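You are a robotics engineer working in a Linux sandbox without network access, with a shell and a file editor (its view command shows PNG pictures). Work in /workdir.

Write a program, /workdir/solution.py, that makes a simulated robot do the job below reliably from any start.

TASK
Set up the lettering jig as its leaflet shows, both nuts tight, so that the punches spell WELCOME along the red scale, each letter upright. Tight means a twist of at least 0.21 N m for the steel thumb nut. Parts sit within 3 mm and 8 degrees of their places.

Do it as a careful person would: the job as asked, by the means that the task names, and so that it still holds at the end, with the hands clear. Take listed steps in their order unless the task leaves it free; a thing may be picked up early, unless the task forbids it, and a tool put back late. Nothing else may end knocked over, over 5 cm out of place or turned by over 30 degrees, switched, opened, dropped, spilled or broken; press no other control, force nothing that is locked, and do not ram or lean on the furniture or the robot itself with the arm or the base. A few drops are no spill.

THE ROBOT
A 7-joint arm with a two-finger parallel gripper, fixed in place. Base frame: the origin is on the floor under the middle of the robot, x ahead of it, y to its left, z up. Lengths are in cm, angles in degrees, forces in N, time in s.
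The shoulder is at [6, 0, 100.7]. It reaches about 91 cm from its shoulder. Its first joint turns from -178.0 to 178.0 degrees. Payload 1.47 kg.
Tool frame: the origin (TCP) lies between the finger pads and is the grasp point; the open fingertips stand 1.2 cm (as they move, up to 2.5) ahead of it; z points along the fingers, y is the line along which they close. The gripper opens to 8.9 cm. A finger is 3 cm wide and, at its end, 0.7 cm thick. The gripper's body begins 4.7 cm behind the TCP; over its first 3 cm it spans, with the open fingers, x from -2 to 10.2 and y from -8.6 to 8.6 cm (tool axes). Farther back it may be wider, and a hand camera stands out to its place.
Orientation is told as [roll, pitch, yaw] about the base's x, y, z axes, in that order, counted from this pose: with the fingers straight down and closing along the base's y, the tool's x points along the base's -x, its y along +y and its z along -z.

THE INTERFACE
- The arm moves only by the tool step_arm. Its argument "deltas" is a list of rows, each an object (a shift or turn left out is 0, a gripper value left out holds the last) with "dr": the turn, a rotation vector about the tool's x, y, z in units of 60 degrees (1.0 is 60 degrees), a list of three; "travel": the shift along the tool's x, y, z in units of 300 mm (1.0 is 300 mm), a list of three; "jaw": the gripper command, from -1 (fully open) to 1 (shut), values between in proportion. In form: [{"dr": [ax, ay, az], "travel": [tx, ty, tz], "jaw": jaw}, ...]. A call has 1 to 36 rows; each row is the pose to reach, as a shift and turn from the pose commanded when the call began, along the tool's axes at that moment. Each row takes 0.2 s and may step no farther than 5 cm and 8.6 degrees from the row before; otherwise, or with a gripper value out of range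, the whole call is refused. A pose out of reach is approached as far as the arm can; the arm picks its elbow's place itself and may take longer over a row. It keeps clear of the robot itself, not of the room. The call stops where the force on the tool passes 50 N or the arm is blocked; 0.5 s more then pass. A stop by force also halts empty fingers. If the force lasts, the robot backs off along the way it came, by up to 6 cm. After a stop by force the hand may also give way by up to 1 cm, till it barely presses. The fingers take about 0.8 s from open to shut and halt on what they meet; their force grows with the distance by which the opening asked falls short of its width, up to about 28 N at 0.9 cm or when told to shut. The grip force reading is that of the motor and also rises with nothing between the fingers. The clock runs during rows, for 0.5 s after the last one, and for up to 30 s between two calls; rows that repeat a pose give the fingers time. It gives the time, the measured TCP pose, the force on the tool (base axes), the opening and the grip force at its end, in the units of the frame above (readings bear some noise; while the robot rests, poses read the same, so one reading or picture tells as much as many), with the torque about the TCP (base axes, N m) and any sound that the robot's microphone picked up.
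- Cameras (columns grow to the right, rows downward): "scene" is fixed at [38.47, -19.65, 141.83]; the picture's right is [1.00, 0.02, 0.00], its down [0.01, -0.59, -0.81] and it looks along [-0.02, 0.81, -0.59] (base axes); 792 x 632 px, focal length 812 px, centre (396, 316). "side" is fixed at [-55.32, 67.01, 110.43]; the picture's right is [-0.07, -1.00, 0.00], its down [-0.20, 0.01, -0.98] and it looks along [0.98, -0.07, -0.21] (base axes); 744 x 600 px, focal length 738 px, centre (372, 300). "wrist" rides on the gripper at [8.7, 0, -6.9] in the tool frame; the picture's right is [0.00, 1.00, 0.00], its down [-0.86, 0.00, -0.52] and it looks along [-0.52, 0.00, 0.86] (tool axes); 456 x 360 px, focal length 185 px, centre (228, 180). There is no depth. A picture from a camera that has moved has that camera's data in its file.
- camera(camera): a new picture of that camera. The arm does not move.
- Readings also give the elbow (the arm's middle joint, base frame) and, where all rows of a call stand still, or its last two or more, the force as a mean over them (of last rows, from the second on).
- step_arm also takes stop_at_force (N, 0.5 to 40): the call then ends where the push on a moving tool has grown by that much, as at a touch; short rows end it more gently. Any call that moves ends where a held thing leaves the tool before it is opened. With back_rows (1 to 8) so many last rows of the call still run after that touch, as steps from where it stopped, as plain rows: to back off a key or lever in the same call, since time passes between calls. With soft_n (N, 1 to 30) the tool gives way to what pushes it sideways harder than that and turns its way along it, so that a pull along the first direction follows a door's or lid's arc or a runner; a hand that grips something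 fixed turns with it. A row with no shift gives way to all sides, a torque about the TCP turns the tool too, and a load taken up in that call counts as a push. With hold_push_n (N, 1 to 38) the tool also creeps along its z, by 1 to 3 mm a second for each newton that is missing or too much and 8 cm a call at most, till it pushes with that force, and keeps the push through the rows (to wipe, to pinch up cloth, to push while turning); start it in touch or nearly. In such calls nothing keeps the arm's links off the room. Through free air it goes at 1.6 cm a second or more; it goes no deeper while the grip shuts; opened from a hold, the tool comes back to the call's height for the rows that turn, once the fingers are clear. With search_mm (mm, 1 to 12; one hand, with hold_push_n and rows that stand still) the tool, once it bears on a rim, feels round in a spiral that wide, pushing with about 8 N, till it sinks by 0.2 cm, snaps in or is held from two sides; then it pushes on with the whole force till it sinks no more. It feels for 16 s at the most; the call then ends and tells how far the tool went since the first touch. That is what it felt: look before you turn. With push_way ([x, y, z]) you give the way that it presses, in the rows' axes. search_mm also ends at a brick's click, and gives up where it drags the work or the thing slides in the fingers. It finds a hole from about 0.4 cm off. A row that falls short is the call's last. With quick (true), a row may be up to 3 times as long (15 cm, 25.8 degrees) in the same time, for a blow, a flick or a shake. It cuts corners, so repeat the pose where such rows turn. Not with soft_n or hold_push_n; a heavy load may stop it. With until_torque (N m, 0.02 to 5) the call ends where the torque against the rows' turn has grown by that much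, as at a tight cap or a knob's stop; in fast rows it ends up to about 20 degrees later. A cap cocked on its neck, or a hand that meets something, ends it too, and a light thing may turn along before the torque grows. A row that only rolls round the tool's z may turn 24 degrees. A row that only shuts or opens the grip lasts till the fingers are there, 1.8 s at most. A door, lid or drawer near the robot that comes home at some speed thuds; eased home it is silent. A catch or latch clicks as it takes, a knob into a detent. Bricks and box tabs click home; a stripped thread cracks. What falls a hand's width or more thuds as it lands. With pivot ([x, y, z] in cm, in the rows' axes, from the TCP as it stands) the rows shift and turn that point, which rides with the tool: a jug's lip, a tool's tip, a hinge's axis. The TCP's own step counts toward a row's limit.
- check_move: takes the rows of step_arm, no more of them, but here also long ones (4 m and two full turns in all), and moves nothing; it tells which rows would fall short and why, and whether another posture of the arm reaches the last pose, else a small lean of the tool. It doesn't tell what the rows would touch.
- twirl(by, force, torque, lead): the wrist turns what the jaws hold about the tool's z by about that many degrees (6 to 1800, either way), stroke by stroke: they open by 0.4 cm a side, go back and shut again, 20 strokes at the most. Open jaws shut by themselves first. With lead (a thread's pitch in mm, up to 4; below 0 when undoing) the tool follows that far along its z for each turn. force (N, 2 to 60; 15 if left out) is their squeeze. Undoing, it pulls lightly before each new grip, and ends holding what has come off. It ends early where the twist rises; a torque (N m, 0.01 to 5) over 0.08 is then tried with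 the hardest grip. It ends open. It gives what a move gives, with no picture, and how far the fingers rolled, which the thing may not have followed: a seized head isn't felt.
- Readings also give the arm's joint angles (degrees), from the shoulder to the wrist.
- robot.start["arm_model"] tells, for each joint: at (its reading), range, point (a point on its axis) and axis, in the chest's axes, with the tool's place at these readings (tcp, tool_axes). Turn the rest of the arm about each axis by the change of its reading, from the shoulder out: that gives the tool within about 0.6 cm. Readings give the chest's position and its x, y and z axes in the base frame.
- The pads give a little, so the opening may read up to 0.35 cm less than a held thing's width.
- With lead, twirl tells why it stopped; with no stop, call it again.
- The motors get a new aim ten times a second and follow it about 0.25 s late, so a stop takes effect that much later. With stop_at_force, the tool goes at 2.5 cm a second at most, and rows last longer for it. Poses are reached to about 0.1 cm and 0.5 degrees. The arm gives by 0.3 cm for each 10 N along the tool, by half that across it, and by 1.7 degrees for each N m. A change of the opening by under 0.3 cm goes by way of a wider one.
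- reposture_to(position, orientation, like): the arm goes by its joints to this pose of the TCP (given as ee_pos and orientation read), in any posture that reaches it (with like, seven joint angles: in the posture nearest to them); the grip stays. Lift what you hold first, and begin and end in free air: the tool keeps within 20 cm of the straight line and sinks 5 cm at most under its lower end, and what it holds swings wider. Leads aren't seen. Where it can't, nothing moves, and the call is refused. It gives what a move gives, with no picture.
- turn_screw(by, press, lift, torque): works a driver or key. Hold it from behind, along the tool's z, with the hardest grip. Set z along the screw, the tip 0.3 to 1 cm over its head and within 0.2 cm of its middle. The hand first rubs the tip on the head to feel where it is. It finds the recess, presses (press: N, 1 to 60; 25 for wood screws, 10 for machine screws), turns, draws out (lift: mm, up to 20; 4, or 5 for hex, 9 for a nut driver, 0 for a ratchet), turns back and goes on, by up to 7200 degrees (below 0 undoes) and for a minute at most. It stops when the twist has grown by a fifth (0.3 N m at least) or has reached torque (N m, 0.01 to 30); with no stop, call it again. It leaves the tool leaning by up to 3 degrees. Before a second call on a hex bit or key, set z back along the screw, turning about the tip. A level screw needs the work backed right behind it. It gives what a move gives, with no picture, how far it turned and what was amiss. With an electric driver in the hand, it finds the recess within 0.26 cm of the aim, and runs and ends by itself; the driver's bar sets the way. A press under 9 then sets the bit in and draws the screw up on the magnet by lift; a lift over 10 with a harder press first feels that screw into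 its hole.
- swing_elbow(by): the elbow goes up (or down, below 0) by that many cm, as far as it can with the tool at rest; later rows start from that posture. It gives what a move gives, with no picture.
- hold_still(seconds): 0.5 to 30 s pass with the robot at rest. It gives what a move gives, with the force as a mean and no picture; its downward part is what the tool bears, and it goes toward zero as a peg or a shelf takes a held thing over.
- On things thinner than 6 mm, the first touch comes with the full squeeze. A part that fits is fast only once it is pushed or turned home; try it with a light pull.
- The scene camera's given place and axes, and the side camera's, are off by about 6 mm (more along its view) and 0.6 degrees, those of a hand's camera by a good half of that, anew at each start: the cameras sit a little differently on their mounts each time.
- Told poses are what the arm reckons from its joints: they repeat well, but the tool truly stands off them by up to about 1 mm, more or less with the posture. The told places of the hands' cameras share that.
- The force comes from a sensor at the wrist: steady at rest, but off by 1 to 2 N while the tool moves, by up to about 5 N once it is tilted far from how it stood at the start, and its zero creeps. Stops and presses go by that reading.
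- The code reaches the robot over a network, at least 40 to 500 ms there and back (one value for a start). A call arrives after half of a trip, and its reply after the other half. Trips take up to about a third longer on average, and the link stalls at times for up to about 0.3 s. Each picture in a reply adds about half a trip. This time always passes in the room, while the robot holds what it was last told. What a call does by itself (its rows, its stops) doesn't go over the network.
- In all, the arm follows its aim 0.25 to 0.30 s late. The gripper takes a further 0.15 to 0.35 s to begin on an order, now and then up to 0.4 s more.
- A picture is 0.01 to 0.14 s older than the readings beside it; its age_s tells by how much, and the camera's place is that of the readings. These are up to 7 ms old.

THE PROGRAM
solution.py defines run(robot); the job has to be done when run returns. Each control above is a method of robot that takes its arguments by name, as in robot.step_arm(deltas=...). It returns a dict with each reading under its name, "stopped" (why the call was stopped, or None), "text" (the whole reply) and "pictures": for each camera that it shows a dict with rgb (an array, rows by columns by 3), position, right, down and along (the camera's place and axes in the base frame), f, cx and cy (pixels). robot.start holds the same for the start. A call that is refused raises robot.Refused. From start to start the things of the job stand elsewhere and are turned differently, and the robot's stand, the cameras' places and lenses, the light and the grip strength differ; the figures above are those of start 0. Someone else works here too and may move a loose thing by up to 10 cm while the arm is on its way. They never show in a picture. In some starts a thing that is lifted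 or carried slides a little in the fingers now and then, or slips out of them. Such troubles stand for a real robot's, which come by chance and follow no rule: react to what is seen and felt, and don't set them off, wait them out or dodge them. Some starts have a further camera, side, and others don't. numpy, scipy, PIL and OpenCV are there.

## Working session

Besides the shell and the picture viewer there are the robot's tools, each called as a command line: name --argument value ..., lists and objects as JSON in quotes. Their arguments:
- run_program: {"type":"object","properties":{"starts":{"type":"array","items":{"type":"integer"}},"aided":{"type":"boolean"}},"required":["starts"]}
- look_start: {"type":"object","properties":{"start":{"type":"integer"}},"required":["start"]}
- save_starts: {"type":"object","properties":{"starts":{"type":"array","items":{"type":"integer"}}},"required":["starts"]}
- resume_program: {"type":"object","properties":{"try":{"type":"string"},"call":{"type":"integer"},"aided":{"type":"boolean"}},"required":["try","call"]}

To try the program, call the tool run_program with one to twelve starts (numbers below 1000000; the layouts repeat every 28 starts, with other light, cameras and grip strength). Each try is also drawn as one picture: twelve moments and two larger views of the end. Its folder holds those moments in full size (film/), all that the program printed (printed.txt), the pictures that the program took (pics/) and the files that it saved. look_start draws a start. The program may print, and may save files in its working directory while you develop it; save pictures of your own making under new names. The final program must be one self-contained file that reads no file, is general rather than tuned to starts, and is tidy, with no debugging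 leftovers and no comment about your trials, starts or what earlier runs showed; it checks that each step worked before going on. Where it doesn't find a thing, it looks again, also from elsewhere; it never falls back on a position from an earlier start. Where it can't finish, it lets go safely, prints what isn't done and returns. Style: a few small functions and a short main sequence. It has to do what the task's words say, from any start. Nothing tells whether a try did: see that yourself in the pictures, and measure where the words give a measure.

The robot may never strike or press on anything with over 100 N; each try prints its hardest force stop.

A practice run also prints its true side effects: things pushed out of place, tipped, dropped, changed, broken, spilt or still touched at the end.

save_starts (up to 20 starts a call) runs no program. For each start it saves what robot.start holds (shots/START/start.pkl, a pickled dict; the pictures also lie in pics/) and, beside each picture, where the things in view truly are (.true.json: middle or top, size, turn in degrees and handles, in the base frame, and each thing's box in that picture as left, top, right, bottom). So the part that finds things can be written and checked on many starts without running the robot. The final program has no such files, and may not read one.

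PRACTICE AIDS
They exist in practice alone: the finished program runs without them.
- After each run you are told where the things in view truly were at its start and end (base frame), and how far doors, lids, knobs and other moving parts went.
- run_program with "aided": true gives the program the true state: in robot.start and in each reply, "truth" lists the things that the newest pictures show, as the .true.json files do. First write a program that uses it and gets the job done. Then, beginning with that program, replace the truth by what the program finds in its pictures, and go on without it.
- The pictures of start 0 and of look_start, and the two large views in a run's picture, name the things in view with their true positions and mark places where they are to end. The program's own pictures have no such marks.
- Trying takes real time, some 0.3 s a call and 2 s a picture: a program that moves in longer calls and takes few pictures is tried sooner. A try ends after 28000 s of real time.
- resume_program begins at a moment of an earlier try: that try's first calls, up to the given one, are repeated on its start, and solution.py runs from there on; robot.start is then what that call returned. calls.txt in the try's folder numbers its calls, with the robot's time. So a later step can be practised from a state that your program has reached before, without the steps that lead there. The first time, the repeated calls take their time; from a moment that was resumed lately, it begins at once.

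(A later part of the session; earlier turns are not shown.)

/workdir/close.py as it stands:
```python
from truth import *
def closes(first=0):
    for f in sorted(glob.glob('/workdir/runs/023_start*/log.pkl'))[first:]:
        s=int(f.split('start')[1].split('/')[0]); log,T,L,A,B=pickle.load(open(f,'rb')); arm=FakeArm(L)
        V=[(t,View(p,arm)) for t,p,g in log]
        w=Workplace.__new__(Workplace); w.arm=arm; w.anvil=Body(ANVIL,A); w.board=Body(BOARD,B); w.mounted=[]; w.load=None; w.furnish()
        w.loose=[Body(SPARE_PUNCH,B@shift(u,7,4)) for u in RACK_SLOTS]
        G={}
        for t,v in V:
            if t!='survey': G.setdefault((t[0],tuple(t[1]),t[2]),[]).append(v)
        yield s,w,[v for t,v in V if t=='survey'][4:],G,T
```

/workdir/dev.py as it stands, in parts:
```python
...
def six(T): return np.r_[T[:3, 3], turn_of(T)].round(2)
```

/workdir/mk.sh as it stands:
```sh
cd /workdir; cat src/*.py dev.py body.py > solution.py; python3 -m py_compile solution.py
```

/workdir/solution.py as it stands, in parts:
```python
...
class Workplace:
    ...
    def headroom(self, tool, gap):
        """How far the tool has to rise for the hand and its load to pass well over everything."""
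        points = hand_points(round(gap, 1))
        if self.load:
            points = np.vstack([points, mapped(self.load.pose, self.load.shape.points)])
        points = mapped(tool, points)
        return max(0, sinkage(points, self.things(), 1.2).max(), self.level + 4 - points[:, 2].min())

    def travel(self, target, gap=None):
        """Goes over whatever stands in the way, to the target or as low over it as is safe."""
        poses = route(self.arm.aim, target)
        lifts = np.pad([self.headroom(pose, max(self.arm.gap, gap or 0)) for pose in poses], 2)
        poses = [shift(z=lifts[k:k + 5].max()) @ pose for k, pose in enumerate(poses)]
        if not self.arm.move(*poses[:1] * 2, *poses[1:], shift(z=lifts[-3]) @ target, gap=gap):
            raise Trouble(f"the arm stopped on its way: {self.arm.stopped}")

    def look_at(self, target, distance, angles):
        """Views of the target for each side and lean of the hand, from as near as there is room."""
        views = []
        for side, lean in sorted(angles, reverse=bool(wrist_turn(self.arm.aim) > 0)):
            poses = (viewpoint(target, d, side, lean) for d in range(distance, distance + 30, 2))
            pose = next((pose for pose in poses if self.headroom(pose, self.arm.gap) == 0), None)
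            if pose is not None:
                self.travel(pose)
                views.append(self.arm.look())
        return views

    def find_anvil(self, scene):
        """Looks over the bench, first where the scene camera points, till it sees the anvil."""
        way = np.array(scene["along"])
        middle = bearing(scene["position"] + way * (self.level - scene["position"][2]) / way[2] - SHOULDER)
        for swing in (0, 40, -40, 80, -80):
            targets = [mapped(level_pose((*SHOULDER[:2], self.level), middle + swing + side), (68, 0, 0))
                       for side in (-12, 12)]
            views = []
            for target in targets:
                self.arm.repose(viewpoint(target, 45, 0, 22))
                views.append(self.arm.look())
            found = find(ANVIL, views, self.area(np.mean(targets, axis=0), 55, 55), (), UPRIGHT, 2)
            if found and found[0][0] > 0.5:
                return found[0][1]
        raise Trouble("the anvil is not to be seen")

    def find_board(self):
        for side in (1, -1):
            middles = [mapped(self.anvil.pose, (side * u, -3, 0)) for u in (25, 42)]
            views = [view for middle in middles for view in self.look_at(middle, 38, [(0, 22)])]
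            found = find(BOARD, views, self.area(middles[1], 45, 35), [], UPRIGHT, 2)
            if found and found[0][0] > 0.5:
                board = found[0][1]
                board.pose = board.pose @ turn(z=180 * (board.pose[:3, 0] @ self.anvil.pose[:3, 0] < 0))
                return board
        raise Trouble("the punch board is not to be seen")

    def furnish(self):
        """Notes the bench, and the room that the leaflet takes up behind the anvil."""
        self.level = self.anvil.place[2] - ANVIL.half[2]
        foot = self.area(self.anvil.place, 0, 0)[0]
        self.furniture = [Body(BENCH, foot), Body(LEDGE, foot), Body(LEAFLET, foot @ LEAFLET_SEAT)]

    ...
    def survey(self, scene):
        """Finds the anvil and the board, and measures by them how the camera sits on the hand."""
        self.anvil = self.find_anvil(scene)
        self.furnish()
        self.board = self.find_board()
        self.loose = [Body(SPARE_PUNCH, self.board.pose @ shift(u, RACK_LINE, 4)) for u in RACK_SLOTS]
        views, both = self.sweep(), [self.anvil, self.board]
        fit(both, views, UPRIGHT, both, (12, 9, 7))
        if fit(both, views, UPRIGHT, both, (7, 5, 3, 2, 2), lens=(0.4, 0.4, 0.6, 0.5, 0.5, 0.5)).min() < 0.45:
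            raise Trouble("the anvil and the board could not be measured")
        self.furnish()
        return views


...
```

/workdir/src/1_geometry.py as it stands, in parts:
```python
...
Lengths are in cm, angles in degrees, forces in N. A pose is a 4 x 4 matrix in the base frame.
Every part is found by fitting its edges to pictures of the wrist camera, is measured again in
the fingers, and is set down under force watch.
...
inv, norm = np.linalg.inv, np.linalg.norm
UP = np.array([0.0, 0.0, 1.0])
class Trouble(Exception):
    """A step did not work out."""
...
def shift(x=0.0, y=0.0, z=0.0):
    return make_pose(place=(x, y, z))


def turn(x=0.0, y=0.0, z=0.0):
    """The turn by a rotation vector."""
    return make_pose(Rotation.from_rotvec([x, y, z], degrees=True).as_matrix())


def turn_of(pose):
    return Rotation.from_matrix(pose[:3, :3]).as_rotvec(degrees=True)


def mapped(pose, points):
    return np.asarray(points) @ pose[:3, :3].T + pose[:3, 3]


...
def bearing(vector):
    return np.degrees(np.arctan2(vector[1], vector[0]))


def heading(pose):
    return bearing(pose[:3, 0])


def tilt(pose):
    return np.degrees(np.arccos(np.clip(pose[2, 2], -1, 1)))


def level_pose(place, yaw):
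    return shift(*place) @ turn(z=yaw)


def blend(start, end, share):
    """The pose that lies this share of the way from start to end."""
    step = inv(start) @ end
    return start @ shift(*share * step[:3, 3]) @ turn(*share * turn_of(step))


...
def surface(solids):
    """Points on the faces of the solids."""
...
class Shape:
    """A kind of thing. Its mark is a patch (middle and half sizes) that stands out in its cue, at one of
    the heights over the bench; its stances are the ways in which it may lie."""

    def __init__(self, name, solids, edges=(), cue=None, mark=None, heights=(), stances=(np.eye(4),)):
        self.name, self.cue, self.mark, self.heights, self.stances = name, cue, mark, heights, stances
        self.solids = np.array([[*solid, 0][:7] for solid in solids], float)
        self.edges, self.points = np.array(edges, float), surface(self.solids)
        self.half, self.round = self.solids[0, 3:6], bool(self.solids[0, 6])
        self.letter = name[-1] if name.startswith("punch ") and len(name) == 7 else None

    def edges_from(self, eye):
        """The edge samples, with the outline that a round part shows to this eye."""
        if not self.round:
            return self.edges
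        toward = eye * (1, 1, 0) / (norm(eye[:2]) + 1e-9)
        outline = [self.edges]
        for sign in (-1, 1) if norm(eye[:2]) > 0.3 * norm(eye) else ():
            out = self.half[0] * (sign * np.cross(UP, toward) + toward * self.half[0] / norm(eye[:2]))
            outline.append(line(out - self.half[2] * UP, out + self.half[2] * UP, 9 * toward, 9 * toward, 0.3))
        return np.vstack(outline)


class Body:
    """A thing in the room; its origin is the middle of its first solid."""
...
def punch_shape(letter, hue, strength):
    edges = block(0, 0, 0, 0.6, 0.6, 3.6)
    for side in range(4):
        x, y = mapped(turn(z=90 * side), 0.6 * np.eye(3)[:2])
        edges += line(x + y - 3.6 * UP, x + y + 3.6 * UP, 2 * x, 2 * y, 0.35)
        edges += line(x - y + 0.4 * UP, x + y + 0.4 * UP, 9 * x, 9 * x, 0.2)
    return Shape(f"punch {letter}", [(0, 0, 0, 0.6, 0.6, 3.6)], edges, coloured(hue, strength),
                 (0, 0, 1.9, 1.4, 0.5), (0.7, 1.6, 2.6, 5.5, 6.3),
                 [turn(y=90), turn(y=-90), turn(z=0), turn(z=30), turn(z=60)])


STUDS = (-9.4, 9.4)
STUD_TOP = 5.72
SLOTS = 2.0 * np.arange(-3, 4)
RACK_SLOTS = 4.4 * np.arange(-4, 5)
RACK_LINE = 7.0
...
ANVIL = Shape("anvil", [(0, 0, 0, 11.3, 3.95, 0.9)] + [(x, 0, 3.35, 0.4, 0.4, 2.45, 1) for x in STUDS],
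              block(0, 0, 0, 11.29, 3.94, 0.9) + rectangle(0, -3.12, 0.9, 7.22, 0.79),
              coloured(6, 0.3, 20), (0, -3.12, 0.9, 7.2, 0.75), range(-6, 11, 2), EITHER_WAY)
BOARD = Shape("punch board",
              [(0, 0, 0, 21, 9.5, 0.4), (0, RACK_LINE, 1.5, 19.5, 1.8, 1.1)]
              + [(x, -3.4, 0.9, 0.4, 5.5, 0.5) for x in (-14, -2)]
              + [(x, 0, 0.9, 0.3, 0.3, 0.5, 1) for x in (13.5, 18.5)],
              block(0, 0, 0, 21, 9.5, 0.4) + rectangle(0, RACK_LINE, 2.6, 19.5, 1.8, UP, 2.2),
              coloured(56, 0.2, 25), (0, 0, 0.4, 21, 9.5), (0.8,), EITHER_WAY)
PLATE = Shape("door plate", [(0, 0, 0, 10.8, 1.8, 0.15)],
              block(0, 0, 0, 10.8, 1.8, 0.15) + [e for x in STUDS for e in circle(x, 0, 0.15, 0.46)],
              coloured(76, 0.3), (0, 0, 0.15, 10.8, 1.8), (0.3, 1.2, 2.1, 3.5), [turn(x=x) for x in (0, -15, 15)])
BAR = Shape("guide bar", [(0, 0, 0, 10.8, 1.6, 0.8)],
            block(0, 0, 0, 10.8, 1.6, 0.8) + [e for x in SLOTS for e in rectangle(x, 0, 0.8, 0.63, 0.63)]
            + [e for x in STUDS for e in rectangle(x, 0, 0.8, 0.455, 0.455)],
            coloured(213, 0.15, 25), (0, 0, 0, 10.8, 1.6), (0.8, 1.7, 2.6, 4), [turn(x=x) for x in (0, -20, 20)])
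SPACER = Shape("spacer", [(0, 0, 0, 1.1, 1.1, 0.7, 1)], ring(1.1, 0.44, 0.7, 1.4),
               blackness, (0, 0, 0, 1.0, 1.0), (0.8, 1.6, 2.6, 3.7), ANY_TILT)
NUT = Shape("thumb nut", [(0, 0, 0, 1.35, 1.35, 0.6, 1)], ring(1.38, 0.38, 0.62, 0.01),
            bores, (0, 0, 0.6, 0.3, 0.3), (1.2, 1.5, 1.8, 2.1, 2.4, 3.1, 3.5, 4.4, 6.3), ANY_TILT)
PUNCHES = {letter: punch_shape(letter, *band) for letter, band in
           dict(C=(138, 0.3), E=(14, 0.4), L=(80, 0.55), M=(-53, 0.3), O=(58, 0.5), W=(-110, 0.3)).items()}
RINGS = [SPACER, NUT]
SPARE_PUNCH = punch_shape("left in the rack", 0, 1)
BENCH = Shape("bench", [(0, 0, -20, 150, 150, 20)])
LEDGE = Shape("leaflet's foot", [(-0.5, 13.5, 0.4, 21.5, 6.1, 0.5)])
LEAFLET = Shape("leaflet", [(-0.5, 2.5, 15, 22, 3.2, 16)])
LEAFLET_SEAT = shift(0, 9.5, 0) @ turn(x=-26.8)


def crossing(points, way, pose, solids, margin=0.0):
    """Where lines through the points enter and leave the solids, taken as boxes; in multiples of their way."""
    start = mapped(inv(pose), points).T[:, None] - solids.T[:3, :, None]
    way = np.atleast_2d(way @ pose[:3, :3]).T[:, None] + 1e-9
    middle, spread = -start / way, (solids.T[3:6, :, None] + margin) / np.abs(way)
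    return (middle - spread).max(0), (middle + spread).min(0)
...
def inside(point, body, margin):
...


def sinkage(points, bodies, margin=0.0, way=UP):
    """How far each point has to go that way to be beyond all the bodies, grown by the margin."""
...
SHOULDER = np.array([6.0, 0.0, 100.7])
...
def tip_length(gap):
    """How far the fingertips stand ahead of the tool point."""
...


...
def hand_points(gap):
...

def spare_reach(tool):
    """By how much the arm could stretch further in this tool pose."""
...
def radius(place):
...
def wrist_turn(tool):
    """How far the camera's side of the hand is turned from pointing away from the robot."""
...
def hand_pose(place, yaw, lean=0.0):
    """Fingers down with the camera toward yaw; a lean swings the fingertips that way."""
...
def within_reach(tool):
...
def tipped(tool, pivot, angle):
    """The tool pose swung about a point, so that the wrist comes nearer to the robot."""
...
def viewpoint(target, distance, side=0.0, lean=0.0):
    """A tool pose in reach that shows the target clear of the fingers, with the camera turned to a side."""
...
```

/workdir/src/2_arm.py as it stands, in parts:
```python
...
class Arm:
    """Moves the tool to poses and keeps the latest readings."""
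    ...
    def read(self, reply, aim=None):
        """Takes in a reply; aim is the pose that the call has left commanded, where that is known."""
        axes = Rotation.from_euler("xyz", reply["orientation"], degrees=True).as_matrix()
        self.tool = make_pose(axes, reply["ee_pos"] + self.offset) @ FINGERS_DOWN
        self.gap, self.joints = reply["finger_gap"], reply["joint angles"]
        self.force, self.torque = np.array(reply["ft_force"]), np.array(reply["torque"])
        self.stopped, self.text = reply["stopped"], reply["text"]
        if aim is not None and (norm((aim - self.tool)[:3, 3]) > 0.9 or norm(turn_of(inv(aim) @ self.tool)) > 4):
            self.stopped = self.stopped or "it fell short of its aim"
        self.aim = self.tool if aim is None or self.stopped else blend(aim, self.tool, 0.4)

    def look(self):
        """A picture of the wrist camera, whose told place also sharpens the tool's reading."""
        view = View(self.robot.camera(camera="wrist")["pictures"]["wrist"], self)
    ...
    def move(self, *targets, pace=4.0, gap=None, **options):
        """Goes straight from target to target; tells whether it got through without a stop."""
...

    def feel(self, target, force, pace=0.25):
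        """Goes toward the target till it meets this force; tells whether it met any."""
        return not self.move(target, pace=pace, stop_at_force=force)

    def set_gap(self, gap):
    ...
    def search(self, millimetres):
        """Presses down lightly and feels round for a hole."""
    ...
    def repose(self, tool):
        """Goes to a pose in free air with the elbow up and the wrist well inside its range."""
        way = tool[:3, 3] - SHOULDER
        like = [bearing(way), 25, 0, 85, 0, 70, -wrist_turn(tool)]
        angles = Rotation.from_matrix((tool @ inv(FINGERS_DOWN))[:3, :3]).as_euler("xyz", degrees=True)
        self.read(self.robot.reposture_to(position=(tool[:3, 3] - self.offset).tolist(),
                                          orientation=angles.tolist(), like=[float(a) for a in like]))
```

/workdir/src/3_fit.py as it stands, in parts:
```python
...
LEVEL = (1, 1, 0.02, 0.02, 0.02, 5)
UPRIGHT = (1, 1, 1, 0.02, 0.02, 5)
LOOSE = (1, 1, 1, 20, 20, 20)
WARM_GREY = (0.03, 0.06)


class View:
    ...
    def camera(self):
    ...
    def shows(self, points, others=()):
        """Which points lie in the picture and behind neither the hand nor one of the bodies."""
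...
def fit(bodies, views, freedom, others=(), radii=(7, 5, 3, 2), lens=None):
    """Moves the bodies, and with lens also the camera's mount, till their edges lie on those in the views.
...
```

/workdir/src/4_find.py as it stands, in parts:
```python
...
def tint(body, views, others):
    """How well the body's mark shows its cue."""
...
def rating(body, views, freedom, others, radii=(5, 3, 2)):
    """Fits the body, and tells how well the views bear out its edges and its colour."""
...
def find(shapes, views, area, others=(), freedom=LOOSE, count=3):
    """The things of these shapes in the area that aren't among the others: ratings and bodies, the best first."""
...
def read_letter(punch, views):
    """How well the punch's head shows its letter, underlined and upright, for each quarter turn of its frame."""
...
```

```bash
cd /workdir && python3 - <<'EOF'
import re
p='src/1_geometry.py'; s=open(p).read()
s=s.replace('''    """A kind of thing. Its mark is a patch (middle and half sizes) that stands out in its cue, at one of
    the heights over the bench; its stances are the ways in which it may lie."""

    def __init__(self, name, solids, edges=(), cue=None, mark=None, heights=(), stances=(np.eye(4),)):
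        self.name, self.cue, self.mark, self.heights, self.stances = name, cue, mark, heights, stances
        self.solids = np.array([[*solid, 0][:7] for solid in solids], float)
        self.edges, self.points = np.array(edges, float), surface(self.solids)
        self.half, self.round = self.solids[0, 3:6], bool(self.solids[0, 6])
        self.letter = name[-1] if name.startswith("punch ") and len(name) == 7 else None
''','''    """A kind of thing. Its mark is a patch (middle and half sizes) that stands out in its cue, at one of the
    heights over the bench; its stances are the ways in which it may lie, its turns those that leave it alike."""

    def __init__(self, name, solids, edges=(), cue=None, mark=None, heights=(), stances=(), letter=None):
        self.name, self.cue, self.mark, self.heights, self.stances = name, cue, mark, heights, stances
        self.solids = np.array([[*solid, 0][:7] for solid in solids], float)
        self.edges, self.points = np.array(edges, float), surface(self.solids)
        self.half, self.round, self.letter = self.solids[0, 3:6], bool(self.solids[0, 6]), letter
        self.turns = [np.eye(4)] if letter else [turn(x=flip) @ turn(z=spin) for flip in (0, 180)
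                                                 for spin in range(0, 360, 15 if self.round else 180)]
''')
s=s.replace('''[turn(y=90), turn(y=-90), turn(z=0), turn(z=30), turn(z=60)])''','''[turn(y=90), turn(y=-90), turn(z=0), turn(z=30), turn(z=60)], letter)''')
s=s.replace('''SPARE_PUNCH = punch_shape("left in the rack", 0, 1)''','''SPARE_PUNCH = Shape("spare punch", [(0, 0, 0, 0.6, 0.6, 3.6)])''')
s=s.replace('''LEAFLET_SEAT = shift(0, 9.5, 0) @ turn(x=-26.8)
''','''LEAFLET_SEAT = shift(0, 9.5, 0) @ turn(x=-26.8)

# The parts in the leaflet's order, at their seats in the anvil's frame; the nuts start at the top of the thread.
STACK = [Body(PLATE, shift(z=1.05)), *(Body(SPACER, shift(u, 0, 1.9)) for u in STUDS), Body(BAR, shift(z=3.4))]
NUTS = [Body(NUT, shift(u, 0, 5.6)) for u in STUDS]
WORD = [Body(PUNCHES[letter], shift(u, 0, 4.8)) for letter, u in zip("WELCOME", SLOTS)]
NUT_HOME = 4.8
''')
s=s.replace('STUD_TOP = 5.72\n','')
open(p,'w').write(s)

p='src/2_arm.py'; s=open(p).read()
s=s.replace('''        self.aim = self.tool if aim is None or self.stopped else blend(aim, self.tool, 0.4)
''','''        self.aim = self.tool if aim is None or self.stopped else blend(aim, self.tool, 0.4)
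        if "left the tool" in (self.stopped or ""):
            raise Trouble("the part slipped out of the fingers")
''')
open(p,'w').write(s)
EOF
cat > src/5_plan.py <<'EOF'


# ---------------------------------------------------------------- planning

Grip = collections.namedtuple("Grip", "cost pose tool width opening direct")
Delivery = collections.namedtuple("Delivery", "cost goal drop")
LET_GO = 1.0


def route(start, end):
    """Tool poses in small steps from start to end, with the wrist turning the way that its range allows."""
    places = np.array([start[:3, 3], end[:3, 3]])
    yaws = np.array([bearing(pose[:3, 3] - SHOULDER) + wrist_turn(pose) for pose in (start, end)])
    leans = [inv(level_pose(place, yaw)) @ pose for place, yaw, pose in zip(places, yaws, (start, end))]
    angle = np.hypot(yaws[1] - yaws[0], norm(turn_of(inv(leans[0]) @ leans[1])))
    shares = np.linspace(0, 1, int(max(norm(places[1] - places[0]) / 2.5, angle / 7)) + 2)
    return [level_pose((1 - s, s) @ places, (1 - s, s) @ yaws) @ blend(*leans, s) for s in shares]


def strain(tool, shape):
    """How awkward a tool pose is for the arm, which also has to lift the shape from there."""
    lean, lifted = 180 - tilt(tool), shift(z=2 * shape.half[2] + 4) @ tool
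    if lean > 55 or abs(tool[2, 1]) > 0.57 or not (within_reach(tool) and within_reach(lifted)):
        return np.inf
    return lean / 60 + 2 * abs(tool[2, 1]) + 0.3 * (wrist_turn(tool) / 150) ** 2


def way_out(tool):
    """The way up that leads the open fingers along what is between them."""
    way = UP - tool[2, 1] * tool[:3, 1]
    return way / norm(way)


def drawn_back(tool, distance):
    return shift(*distance * way_out(tool)) @ tool


def clearance(tool, gaps, obstacles, margin):
    """How far the hand has to be drawn back to go from one gap to the other clear of the obstacles."""
    points = mapped(tool, np.vstack([hand_points(round(gap, 1)) for gap in gaps]))
    return max(0, sinkage(points, obstacles, margin, way_out(tool)).max() - margin)


def bite(shape, hold, width):
    """How much of a full grip the pads have on a shape at this pose in the tool frame."""
    height = 2 * shape.half[2]
    x, _, z = mapped(hold, np.outer(np.linspace(-0.5, 0.5, 101), height * UP)).T
    return min(1, np.mean((np.abs(x) < 1.45) & (z < tip_length(width))) * height / min(height, 1.15))


@functools.cache
def handles(shape):
    """Ways to hold a shape: the cost, the tool pose in its frame, the width, and the room for each finger."""
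    width, height = 2 * shape.half[1:]
    middle = (height / 2 - np.clip(height - 0.25, 0.4, 1.3)) * UP
    spins, tip = range(0, 360, 90) if shape.letter else [0], tip_length(width)
    ways = [(abs(lean) / 90 + abs(offset) / 4 + cost,
             hand_pose(middle, spin, lean) @ shift(offset, 0, -tip), width, room)
            for spin, lean, offset, (room, cost)
            in itertools.product(spins, range(-45, 46, 15), (0, -0.8, 0.8), ((0.7, 0), (0.3, 0.8)))]
    if shape.letter:
        ways += [(4, hand_pose(along * UP, spin, lean) @ shift(z=0.45 - tip), width, room) for spin, lean, along, room
                 in itertools.product(spins, (-90, -70, 70, 90), (0, -2, 2), (0.7, 0.3))]
    if shape is BAR:
        ways.append((3, hand_pose(0.35 * UP, 90, 45) @ shift(1.5, 0, -2.5), 2.74, 0.28))
    return ways


def delivery(load, width, goals, obstacles):
    """The goal that the hand serves best with its load, and from how high it has to let go; or None."""
    options = [Delivery(strain(goal @ inv(load.pose), load.shape), goal, 0) for goal in goals]
    for cost, goal, _ in sorted(options, key=lambda option: option.cost)[:6]:
        if cost < np.inf:
            drop = clearance(goal @ inv(load.pose), (width, width + LET_GO), obstacles, 0.15)
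            if drop < (2 if load.shape.letter else 0.7):
                return Delivery(cost + drop / 3, goal, drop)
    return None


def best_grip(body, goals, obstacles, failures):
    """The best grip on the body, or None; a direct grip can take it to one of the goals at once."""
    shape, options, best = body.shape, [], None
    for frame, (cost, handle, width, room) in itertools.product(shape.turns, handles(shape)):
        tool = body.pose @ frame @ handle
        cost += strain(tool, shape) + sum(norm(tool[:3, 3] - failed[:3, 3]) < 3
                                          and abs(tool[:3, 1] @ failed[:3, 1]) > 0.85 for failed in failures)
        options.append(Grip(cost, body.pose @ frame, tool, width, width + 2 * room, False))
    for cost, pose, tool, width, opening, _ in sorted(options, key=lambda grip: grip.cost):
        if cost >= (best.cost if best else np.inf):
            break
        tool = drawn_back(tool, clearance(tool, (width, opening), obstacles, 0.27 * (opening - width)))
        load = Body(shape, inv(tool) @ pose)
        share = bite(shape, load.pose, width)
        if share > 0.3:
            plan = delivery(load, width, goals, obstacles) if width == 2 * shape.half[1] else None
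            cost += 2 * (1 - share) + (plan.cost if plan else 2.5 * bool(goals))
            if not best or cost < best.cost:
                best = Grip(cost, pose, tool, width, opening, bool(plan))
    return best


def rested(shape, pose, supports):
    """The pose raised or lowered to lie on the supports, or None if it would not stay so."""
    points = mapped(pose, shape.points)
    foot = points[points[:, 2] < points[:, 2].min() + 0.05]
    depths = sinkage(foot, supports)
    carried = cv2.convexHull(foot[depths > depths.max() - 0.05, :2].astype(np.float32))
    stays = cv2.pointPolygonTest(carried, pose[:2, 3].tolist(), True) > 0.5 * shape.half[1]
    return shift(z=depths.max()) @ pose if stays else None


def settled(body, supports):
    """The pose of a measured body, made level where it lies flat."""
    pose = max((body.pose @ frame for frame in body.shape.turns), key=lambda pose: pose[2, 2])
    level = level_pose(body.place, heading(pose))
    rest = rested(body.shape, level, supports)
    if rest is not None and tilt(pose) < (20 if body.shape.round else 4) and abs(rest[2, 3] - pose[2, 3]) < 0.4:
        return rest
    return level if tilt(pose) < 0.8 else pose
EOF
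cat > src/6_place.py <<'EOF'


# ---------------------------------------------------------------- the workplace

ROUND_ABOUT = ((70, -5), (0, 35), (-70, -5))


class Workplace:
    """The arm and what it knows of the things on the bench.

    The mounted parts have their poses in the anvil's frame, and the load has its pose in the tool frame.
    """

    def __init__(self, robot):
        self.arm, self.scene = Arm(robot), robot.start["pictures"]["scene"]
        self.furniture, self.loose, self.mounted, self.failures = [], [], [], []
        self.anvil = self.board = self.load = self.home = None
        self.level = SHOULDER[2] - 26.5

    def jig(self):
        return [self.anvil, *(Body(part.shape, self.anvil.pose @ part.pose) for part in self.mounted)]

    def things(self, *but):
        every = (*self.furniture, self.board, *self.jig(), *self.loose)
        return [body for body in every if body and body not in but]

    def area(self, middle, half_x, half_y):
        yaw = heading((self.board or self.anvil).pose) if self.anvil else 0
        return level_pose((*middle[:2], self.level), yaw), half_x, half_y

    def headroom(self, tool, gap):
        """How far the tool has to rise for the hand and its load to pass well over everything."""
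        points = hand_points(round(gap, 1))
        if self.load:
            points = np.vstack([points, mapped(self.load.pose, self.load.shape.points)])
        points = mapped(tool, points)
        return max(0, sinkage(points, self.things(), 1.2).max(), self.level + 4 - points[:, 2].min())

    def travel(self, target, gap=None):
        """Goes over whatever stands in the way, to the target or as low over it as is safe."""
        poses = route(self.arm.aim, target)
        lifts = np.pad([self.headroom(pose, max(self.arm.gap, gap or 0)) for pose in poses], 2)
        poses = [shift(z=lifts[k:k + 5].max()) @ pose for k, pose in enumerate(poses)]
        if not self.arm.move(*poses[:1] * 2, *poses[1:], shift(z=lifts[-3]) @ target, gap=gap):
            raise Trouble(f"the arm stopped on its way: {self.arm.stopped}")

    def look_at(self, target, distance, angles=ROUND_ABOUT):
        """Views of the target for each side and lean of the hand, from as near as there is room."""
        views = []
        for side, lean in sorted(angles, reverse=bool(wrist_turn(self.arm.aim) > 0)):
            poses = (viewpoint(target, d, side, lean) for d in range(distance, distance + 30, 2))
            pose = next((pose for pose in poses if self.headroom(pose, self.arm.gap) == 0), None)
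            if pose is not None:
                self.travel(pose)
                views.append(self.arm.look())
        if not views:
            raise Trouble("there is no room to look")
        return views

    def find_anvil(self):
        """Looks over the bench, first where the scene camera points, till it sees the anvil."""
        eye, way = np.array(self.scene["position"]), np.array(self.scene["along"])
        middle = bearing(eye + way * (self.level - eye[2]) / way[2] - SHOULDER)
        for swing in (0, 40, -40, 80, -80):
            targets = [mapped(level_pose((*SHOULDER[:2], self.level), middle + swing + side), (68, 0, 0))
                       for side in (-12, 12)]
            views = []
            for target in targets:
                self.arm.repose(viewpoint(target, 45, 0, 22))
                views.append(self.arm.look())
            found = find([ANVIL], views, self.area(np.mean(targets, axis=0), 55, 55), (), UPRIGHT, 2)
            if found and found[0][0] > 0.5:
                return found[0][1]
        raise Trouble("the anvil is not to be seen")

    def find_board(self):
        for side in (1, -1):
            middles = [mapped(self.anvil.pose, (side * u, -3, 0)) for u in (25, 42)]
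            views = [view for middle in middles for view in self.look_at(middle, 38, [(0, 22)])]
            found = find([BOARD], views, self.area(middles[1], 45, 35), [], UPRIGHT, 2)
            if found and found[0][0] > 0.5:
                board = found[0][1]
                board.pose = board.pose @ turn(z=180 * (board.pose[:3, 0] @ self.anvil.pose[:3, 0] < 0))
                return board
        raise Trouble("the punch board is not to be seen")

    def furnish(self):
        """Notes the bench, and the room that the leaflet takes up behind the anvil."""
        self.level = self.anvil.place[2] - ANVIL.half[2]
        foot = level_pose((*self.anvil.place[:2], self.level), heading(self.anvil.pose))
        self.furniture = [Body(BENCH, foot), Body(LEDGE, foot), Body(LEAFLET, foot @ LEAFLET_SEAT)]

    def rack(self):
        return [Body(SPARE_PUNCH, self.board.pose @ shift(u, RACK_LINE, 4)) for u in RACK_SLOTS]

    def sweep(self, variant=0):
        """Close views of the bench round the anvil and the board; each variant looks from other places."""
        du, dv = 5 * np.sin(2.1 * variant), 3 * np.sin(1.3 * variant)
        views = self.look_at(mapped(self.anvil.pose, (du, dv, 0)), 23)
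        for u, v, side, lean in ((-12, -9, 0, 35), (-10, 10, -50, 0), (2, 11, 0, 15),
                                 (14, 10, 50, 0), (15, -9, 30, 35), (2, -9, -30, 25)):
            views += self.look_at(mapped(self.board.pose, (u + du, v + dv, 0)), 22, [(side + 6 * du, lean)])
        return views

    def survey(self):
        """Finds everything, and measures by the anvil and the board how the camera sits on the hand."""
        self.anvil = self.find_anvil()
        self.furnish()
        self.board = self.find_board()
        self.loose = self.rack()
        views, both = self.sweep(), [self.anvil, self.board]
        fit(both, views, UPRIGHT, both, (12, 9, 7))
        if fit(both, views, UPRIGHT, both, (7, 5, 3, 2, 2), lens=(0.4, 0.4, 0.6, 0.5, 0.5, 0.5)).min() < 0.45:
            raise Trouble("the anvil and the board could not be measured")
        self.furnish()
        self.home = self.anvil.pose
        self.take_stock(views)

    def take_stock(self, views):
        """Notes which punches stand in the rack, and where the other parts lie that are still to be mounted."""
        self.loose = self.rack()
        for spare in self.loose:
            tints = {shape: tint(Body(shape, spare.pose), views, self.things(spare)) for shape in PUNCHES.values()}
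            spare.shape = max(tints, key=tints.get) if max(tints.values()) > 0.38 else SPARE_PUNCH
        area = self.area(mapped(self.board.pose, (-10, 1, 0)), 45, 18)
        for shapes in ([PLATE], [BAR], RINGS, *([shape] for shape in PUNCHES.values())):
            missing = (sum(part.shape in shapes for part in STACK + NUTS + WORD)
                       - sum(body.shape in shapes for body in self.mounted + self.loose))
            if missing > 0:
                found = find(shapes, views, area, self.things(), count=2 + 2 * missing)
                self.loose += [body for k, (score, body) in enumerate(found) if k < missing or score > 0.5]

    def refit_anvil(self, views, others=()):
        """Corrects the anvil's pose by a little."""
        anvil = Body(ANVIL, self.anvil.pose)
        if fit([anvil], views, LEVEL, [*self.things(self.anvil), *others], (5, 3, 2))[0] < 0.3:
            raise Trouble("the anvil is not where it was")
        self.anvil.pose = level_pose((*anvil.place[:2], self.anvil.place[2]), heading(anvil.pose))

    def refind(self, body, views):
        """Finds the anvil or the board anew, where it may have been moved."""
        found = find([body.shape], views, self.area(body.place, 35, 25), (), UPRIGHT, 2)
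        guesses = [Body(body.shape, level_pose((*guess.place[:2], body.place[2]), heading(guess.pose)))
                   for guess in (body, *(guess for _, guess in found))]
        best = max(guesses, key=lambda guess: rating(guess, views, LEVEL, ()))
        yaw = heading(best.pose) + 180 * (best.pose[:3, 0] @ body.pose[:3, 0] < 0)
        body.pose = level_pose((*best.place[:2], body.place[2]), yaw)

    def look_again(self, variant):
        """Looks under the hand and all over the bench, and notes everything anew."""
        views = self.look_at(np.array([*self.arm.tool[:2, 3], self.level + 1]), 20) + self.sweep(variant)
        for body in (self.anvil, self.board):
            self.refind(body, views)
        self.refit_anvil(views)
        self.take_stock(views)

    def inspect(self, body):
        """Measures a loose thing from near by, or one like it next to its place; tells whether there is any."""
        for _ in range(3):
            views, others = self.look_at(body.place, 15 + round(0.4 * body.shape.half.max())), self.things(body)
            if inside(body.place, self.anvil, 5):
                self.refit_anvil(views, [body])
            seen = Body(body.shape, body.pose)
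            rated = [(rating(seen, views, LOOSE, others) + 0.1, seen)]
            if rated[0][0] < 0.7:
                rated += find(RINGS if body.shape.round else [body.shape], views, self.area(body.place, 12, 12), others)
            score, seen = max(rated, key=lambda pair: pair[0])
            if score < 0.45:
                break
            moved = norm(seen.place - body.place)
            body.shape, body.pose = seen.shape, settled(seen, others)
            if moved < 2:
                if body.shape.letter:
                    body.pose = upright_letter(body, views, others)
                return True
        self.loose.remove(body)
        return False

    def locate(self, shape):
        """A loose thing of this shape, freshly measured; those that the fingers have missed come last."""
        def misses(body):
            return sum(inside(tool[:3, 3], body, 3) for tool in self.failures)

        for body in sorted((body for body in self.loose if body.shape is shape), key=misses):
            if self.inspect(body) and body.shape is shape:
                return body
        raise Trouble(f"no {shape.name} is to be seen")

    def measure_load(self, view):
        """Measures how the load sits in the fingers, which leave it free to slide and to swing."""
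        closing = np.abs(self.load.pose[1, :3])
        freedom = [*0.25 - 0.2 * closing, *0.3 + 2 * closing]
        rated = []
        for slide in (0, 0.4, 0.8, 1.2):
            body = Body(self.load.shape, shift(z=-slide) @ view.tool @ self.load.pose)
            rated.append((fit([body], [view], freedom, (), (4, 3, 2))[0] - 0.1 * (slide > 0), body))
        self.load.pose = inv(view.tool) @ max(rated, key=lambda pair: pair[0])[1].pose

    def free_spots(self, shape):
        """Places where a part can lie by itself, as lists of poses that it may have there; the best first."""
        frames = [self.board.pose @ shift(u, v, 0) for u in range(-46, 20, 2) for v in range(-7, 2, 2)]
        frames.sort(key=lambda frame: norm(frame[:3, 3] - self.arm.tool[:3, 3]))
        turns = [turn(z=spin) for spin in range(0, 360, 90)] if shape.letter else shape.turns
        for lying, room, frame in itertools.product((False, True), (2.5, 1.2), frames):
            if lying:
                frame = level_pose(frame[:3, 3], bearing(SHOULDER - frame[:3, 3])) @ turn(y=90)
            pose = rested(shape, frame, [self.board, *self.furniture])
            if (pose is not None and radius(pose[:3, 3]) < 68
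                    and sinkage(mapped(pose, shape.points), self.loose + self.jig(), room).max() < 0):
                yield [pose @ frame for frame in turns]
EOF
python3 - <<'EOF'
p='/workdir/src/4_find.py'; s=open(p).read()
s+='''

def upright_letter(punch, views, others):
    """The punch's pose turned so that its letter stands along y, if a view shows its head."""
    head = mapped(punch.pose, [(0, 0, 3.6)])
    facing = [view for view in views if view.shows(head, others)[0]
              and (view.camera[:3, 3] - head[0]) @ punch.pose[:3, 2] > 0.5 * norm(view.camera[:3, 3] - head[0])]
    scores = read_letter(punch, facing) + (0.02, 0, 0, 0) if facing else [1]
    return punch.pose @ turn(z=90 * np.argmax(scores))
'''
open(p,'w').write(s)
EOF
cat > src/7_job.py <<'EOF'


# ---------------------------------------------------------------- handling

def close_on(work, tool, width, opening):
    """Feels down to the tool pose and shuts the fingers on something of that width."""
    arm = work.arm
    work.failures.append(tool)
    arm.feel(drawn_back(tool, 2.5), tool, force=4, pace=0.35)
    if norm((arm.tool - tool)[:3, 3]) > 0.4:
        raise Trouble("the fingers met something on their way down")
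    arm.set_gap(0)
    if abs(arm.gap - width) > 0.3:
        arm.set_gap(opening)
        raise Trouble("the fingers did not get hold")
    work.failures.pop()


def take(work, body, grip):
    arm = work.arm
    work.travel(drawn_back(grip.tool, 2.5), grip.opening)
    seen = Body(body.shape, grip.pose)
    if rating(seen, [arm.look()], NEARLY_FIXED, work.things(body), (4, 2)) < 0.2:
        raise Trouble(f"the {body.shape.name} is no longer where it was")
    close_on(work, grip.tool, grip.width, grip.opening)
    work.load = Body(body.shape, inv(arm.tool) @ grip.pose)
    work.load.pose[1, 3] = 0
    work.loose.remove(body)
    if arm.feel(shift(z=2.5) @ arm.aim, force=18, pace=0.5):
        let_go(work, body.pose)
        raise Trouble(f"the {body.shape.name} is caught")


def let_go(work, pose):
    """Opens the fingers, and expects the load at this pose."""
    work.arm.set_gap(work.arm.gap + LET_GO)
    work.loose.insert(0, Body(work.load.shape, pose))
    work.load = None


def hover(work, goal):
    """Carries the load over its goal and measures it in the fingers; gives the view."""
    work.travel(goal @ inv(work.load.pose))
    view = work.arm.look()
    work.measure_load(view)
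    return view


def lower(work, goal, drop):
    """Lowers the load to that drop over its goal, feeling for the hole where it is held up; tells if it got there."""
    arm = work.arm

    def height():
        return (arm.tool @ work.load.pose)[2, 3] - goal[2, 3] - drop

    for _ in range(4):
        arm.feel(shift(z=-height() - max(0, 0.3 - drop)) @ arm.aim, force=4)
        held_up = height()
        if held_up < 0.45:
            return True
        arm.search(4 if work.load.shape.letter else 2.5)
        if height() > held_up - 0.15:
            return False
    return False


def insert(work, seats):
    """Sets the load on the studs or into its slot; the seats are in the anvil's frame."""
    arm, load = work.arm, work.load
    for nudge in (0, 0.3, -0.3):
        plan = delivery(load, arm.gap, [work.anvil.pose @ seat for seat in seats], work.things())
        if not plan:
            break
        seat = inv(work.anvil.pose) @ plan.goal
        work.refit_anvil([hover(work, plan.goal)], [Body(load.shape, arm.tool @ load.pose)])
        goal = work.anvil.pose @ seat
        tool = goal @ inv(load.pose)
        work.travel(shift(*nudge * np.cross(tool[:3, 1], UP)) @ tool)
        if lower(work, goal, clearance(tool, (arm.gap, arm.gap + LET_GO), work.things(), 0.15)):
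            return let_go(work, goal)
    set_aside(work)


def set_aside(work):
    """Puts the load down on a free spot, where it can be gripped anew."""
    arm, load = work.arm, work.load
    plan = next(filter(None, (delivery(load, arm.gap, goals, work.things())
                              for goals in work.free_spots(load.shape))), None)
    if not plan:
        raise Trouble(f"there is no room to put the {load.shape.name} down")
    hover(work, plan.goal)
    work.travel(plan.goal @ inv(load.pose))
    arm.feel(shift(z=-0.6) @ plan.goal @ inv(load.pose), force=4)
    let_go(work, plan.goal)


def free_hand(work):
    """Puts down whatever is still in the fingers."""
    if work.load:
        work.arm.set_gap(0)
        if work.arm.gap > 0.8:
            set_aside(work)
    work.load = None


def clear_round(work, body):
    """Sets aside a part that leaves the fingers no room at the body."""
    for other in sorted(work.loose, key=lambda other: norm(other.place - body.place)):
        if (other is not body and other.shape is not SPARE_PUNCH and inside(body.place, other, 14)
                and best_grip(body, [], work.things(body, other), [])):
            if not work.inspect(other):
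                return
            grip = best_grip(other, [], work.things(other), work.failures)
            if grip:
                take(work, other, grip)
                return set_aside(work)
    raise Trouble(f"the fingers have no room at the {body.shape.name}")


def is_at(body, goals):
    """Whether the body has one of these poses, as nearly as pictures can tell."""
    most_turn = 25 if body.shape.round else 8 if body.shape.letter else 2
    return any(norm(body.place - goal[:3, 3]) < 0.35 and norm(turn_of(inv(goal) @ body.pose)) < most_turn
               for goal in goals)


# ---------------------------------------------------------------- the steps of the job

UPRIGHT_REACH = 70.4


def draw_near(work):
    """Pulls the anvil nearer by its studs, till the upright hand reaches both."""
    arm = work.arm
    for _ in range(12):
        stud = max(mapped(work.anvil.pose, [(u, 0, 2.8) for u in STUDS]), key=radius)
        if radius(stud) <= UPRIGHT_REACH:
            return
        upright = hand_pose(stud + tip_length(0.8) * UP, bearing(stud - SHOULDER))
        tool = min((tipped(upright, stud, angle) for angle in range(0, 55, 5)), key=lambda pose: strain(pose, NUT))
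        work.travel(tool, 2.6)
        close_on(work, tool, 0.8, 2.6)
        pull = min(1.2 * (radius(stud) - UPRIGHT_REACH) + 0.5, 5)
        arm.feel(shift(*-pull * work.home[:3, 1]) @ arm.aim, force=35, pace=0.5)
        arm.set_gap(2.6)
        work.refind(work.anvil, work.look_at(work.anvil.place, 23))
    raise Trouble("the anvil does not come nearer")


def install(work, part):
    """Handles a part till it is seen at its seat."""
    seats = [part.pose @ frame for frame in part.shape.turns]
    for _ in range(6):
        body = work.locate(part.shape)
        goals = [work.anvil.pose @ seat for seat in seats]
        if is_at(body, goals):
            work.loose.remove(body)
            return work.mounted.append(part)
        grip = best_grip(body, goals, work.things(body), work.failures)
        if not grip:
            clear_round(work, body)
            continue
        take(work, body, grip)
        insert(work, seats) if grip.direct else set_aside(work)
    raise Trouble(f"the {part.shape.name} does not get to its seat")


def nut_height(work, nut):
    """How high a nut sits on its stud, in the anvil's frame."""
    views = work.look_at(mapped(work.anvil.pose, nut.place), 15)
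    work.refit_anvil(views)
    guesses = [Body(NUT, work.anvil.pose @ shift(nut.place[0], 0, z)) for z in np.linspace(NUT_HOME, nut.place[2], 3)]
    shares = [fit([guess], views, (0.1, 0.1, 0.3, 0.5, 0.5, 0.1), (), (3, 2))[0] for guess in guesses]
    if max(shares) < 0.3:
        raise Trouble("the thumb nut is not to be seen on its stud")
    return guesses[np.argmax(shares)].place[2] - work.anvil.place[2]


def tighten(work, nut):
    """Runs a nut down its stud till it takes the torque, and checks that it bears on the bar."""
    arm = work.arm
    place = mapped(work.anvil.pose, (nut.place[0], 0, nut_height(work, nut) - 0.2 + tip_length(2.7)))
    tool = hand_pose(place, bearing(place - SHOULDER))
    work.travel(tool, 4.2)
    arm.feel(tool, force=4)
    if norm((arm.tool - tool)[:3, 3]) > 0.4:
        raise Trouble("the fingers do not get round the thumb nut")
    for _ in range(6):
        arm.read(arm.robot.twirl(by=720, force=15, torque=0.33, lead=1.25))
        if arm.stopped:
            break
    if "torque" not in (arm.stopped or "") or nut_height(work, nut) > NUT_HOME + 0.3:
        raise Trouble("the thumb nut is not tight")


def put_back(work):
    """Pushes the anvil back, end by end, till it stands about where it was found."""
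    arm = work.arm
    for _ in range(12):
        off = inv(work.home) @ work.anvil.pose
        if norm(off[:3, 3]) < 2.5 and abs(heading(off)) < 15:
            return
        spot = min(((u, -5.1, -0.1) for u in (-7.5, 7.5)), key=lambda spot: mapped(off, spot)[1])
        start, way = mapped(work.anvil.pose, spot), mapped(work.home, spot) - mapped(work.anvil.pose, spot)
        tool = tipped(hand_pose(start + tip_length(0) * UP, heading(work.anvil.pose)), start, 28)
        before = shift(*-1.2 * work.anvil.pose[:3, 1]) @ tool
        work.travel(before, 0)
        if not arm.feel(before, force=4, pace=0.35):
            arm.feel(tool, shift(*way * min(1, 5 / norm(way))) @ tool, force=35, pace=0.4)
            arm.move(shift(*-1.2 * work.anvil.pose[:3, 1]) @ arm.aim)
        work.anvil.pose = work.anvil.pose
        work.refind(work.anvil, work.look_at(work.anvil.place, 25))
    raise Trouble("the anvil does not go back to its place")


def persist(work, step):
    """Does a step; after trouble it frees the hand, looks the bench over and tries again."""
    for attempt in range(6):
        try:
            if attempt and work.home is not None:
                free_hand(work)
                work.look_again(attempt)
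            return step()
        except (Trouble, work.arm.robot.Refused) as trouble:
            print(f"Trouble: {trouble}.")
    raise Trouble("it was tried six times")


def withdraw(work):
    """Leaves the hand empty and well over the bench."""
    try:
        free_hand(work)
        if work.anvil:
            work.travel(viewpoint(work.anvil.place, 35, 0, 22))
    except (Trouble, work.arm.robot.Refused) as trouble:
        print(f"The hand could not withdraw: {trouble}.")


def run(robot):
    work = Workplace(robot)
    steps = [("find the parts", work.survey), ("bring the anvil within reach", functools.partial(draw_near, work))]
    steps += [(f"set the {part.shape.name}", functools.partial(install, work, part)) for part in STACK + NUTS]
    steps += [("tighten a thumb nut", functools.partial(tighten, work, nut)) for nut in (*NUTS, NUTS[0])]
    steps += [(f"set the {part.shape.name}", functools.partial(install, work, part)) for part in WORD]
    steps += [("put the anvil back", functools.partial(put_back, work))]
    try:
        while steps:
            persist(work, steps[0][1])
            steps.pop(0)
        print("The jig is set up.")
    except Trouble as trouble:
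        print(f"Not done, as {trouble}:", "; ".join(name for name, _ in steps))
    withdraw(work)
EOF
python3 - <<'EOF'
p='/workdir/src/2_arm.py'; s=open(p).read()
s=s.replace('''    def feel(self, target, force, pace=0.25):
        """Goes toward the target till it meets this force; tells whether it met any."""
        return not self.move(target, pace=pace, stop_at_force=force)
''','''    def feel(self, *targets, force, pace=0.25):
        """Goes along the targets till it meets this force; tells whether it met any."""
        return not self.move(*targets, pace=pace, stop_at_force=force)
''')
open(p,'w').write(s)
p='/workdir/src/3_fit.py'; s=open(p).read()
s=s.replace('''LOOSE = (1, 1, 1, 20, 20, 20)
''','''LOOSE = (1, 1, 1, 20, 20, 20)
NEARLY_FIXED = (0.1, 0.1, 0.1, 1, 1, 1)
''')
open(p,'w').write(s)
EOF
cat > body.py <<'EOF'


# ---- tracing
TR = dict(w=None, truth=[], views=[], n=0)
KEY = {'door plate': 'plate', 'guide bar': 'bar', 'spacer': 'spacer', 'thumb nut': 'nut', 'anvil': 'anvil', 'punch board': 'board'}
def terr(shape, pose):
    c = [t for t in TR['truth'] if KEY.get(shape.name, 'letter punch') in t['name']]
    if not c: return ''
    t = min(c, key=lambda t: norm(pose[:3, 3] - t['centre']))
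    return 'err%s tilt %.0f/%s' % ((pose[:3, 3] - t['centre'] + (2.4 if shape is ANVIL else 0) * UP).round(2), tilt(pose), t.get('tilt'))
def brd(p):
    w = TR['w']; return mapped(inv(w.board.pose), p).round(1) if w and w.board else p
def wrap(owner, name, after=None, before=None):
    f = getattr(owner, name) if owner else globals()[name]
    def g(*a, **k):
        if before: before(*a, **k)
        r = f(*a, **k)
        if after: after(r, *a, **k)
        return r
    setattr(owner, name, g) if owner else globals().__setitem__(name, g)
def P(*a): print('[%d]' % TR['n'], *a)
wrap(Workplace, '__init__', before=lambda w, r: TR.update(w=w))
wrap(Workplace, 'take_stock', lambda r, w, v: P('stock', ''.join(b.shape.letter or '-' for b in w.loose[:9]), [(b.shape.name[-3:], *brd(b.place).tolist(), round(tilt(b.pose))) for b in w.loose[9:]]))
wrap(Workplace, 'survey', lambda r, w: P('survey lens', six(w.arm.lens_error), 'anvil', six(w.anvil.pose), 'board', six(w.board.pose)))
wrap(Workplace, 'refind', lambda r, w, b, v: P('refind', b.shape.name, six(inv(w.home) @ b.pose), [round(radius(mapped(b.pose, (u, 0, 0))), 1) for u in STUDS], terr(b.shape, b.pose)))
wrap(Workplace, 'refit_anvil', lambda r, w, v, o=(): P('  anvil', len(v), six(inv(TR['a0']) @ w.anvil.pose)[[0, 1, 5]], 'share %.2f' % TR['share'], terr(ANVIL, w.anvil.pose)), lambda w, v, o=(): TR.update(a0=w.anvil.pose))
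wrap(None, 'fit', lambda r, *a, **k: TR.update(share=r[0]))
wrap(None, 'rating', lambda r, b, *a, **k: TR['ratings'].append(round(float(r), 2)) if 'ratings' in TR else None)
wrap(None, 'read_letter', lambda r, p, v: P('  letter', p.shape.letter, r, len(v)))
wrap(Workplace, 'inspect', lambda r, w, b: P('inspect', b.shape.name, r, brd(b.place), 'ratings', TR['ratings'][0], max(TR['ratings']), len(TR['ratings']), terr(b.shape, b.pose), 'in anvil %s' % six(inv(w.anvil.pose) @ b.pose) if inside(b.place, w.anvil, 5) else ''), lambda w, b: TR.update(ratings=[]))
wrap(Workplace, 'measure_load', lambda r, w, v: P('  load', six(inv(TR['h0']) @ w.load.pose), terr(w.load.shape, v.tool @ w.load.pose)), lambda w, v: TR.update(h0=w.load.pose))
def _grip(g, b, *a):
    P('grip', b.shape.name, None if not g else 'cost %.2f direct %s open %.1f lean %.0f wrist %.0f spare %.1f hold %s cpu %.0f' % (g.cost, g.direct, g.opening, 180 - tilt(g.tool), wrist_turn(g.tool), spare_reach(g.tool), six(inv(g.tool) @ g.pose)[:3], time.process_time() - TR['t']))
wrap(None, 'best_grip', _grip, lambda *a: TR.update(t=time.process_time()))
wrap(None, 'take', before=lambda *a: TR.update(ratings=[]))
wrap(None, 'close_on', lambda r, w, t, *a: P('  closed gap', w.arm.gap, 'off', six(inv(t) @ w.arm.tool)[:3], 'F', w.arm.force, 'hover', TR.get('ratings', [])[-1:]))
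wrap(None, 'lower', lambda r, w, g, d: P('  lower', r, 'drop %.2f' % d, six(inv(g) @ w.arm.tool @ w.load.pose), 'F', w.arm.force))
wrap(Arm, 'search', lambda r, a, m: P('    search', (a.tool - TR['t0'])[:3, 3], 'z %.2f' % TR['t0'][2, 3], (a.stopped or '')[:70]), lambda a, m: TR.update(t0=a.tool))
wrap(None, 'set_aside', lambda r, w: P('set aside', brd(w.loose[0].place)))
wrap(None, 'nut_height', lambda r, w, n: P('nut height %.2f' % r))
wrap(None, 'install', lambda r, w, p: P('== installed', p.shape.name))
_run = run
def run(robot):
    class R:
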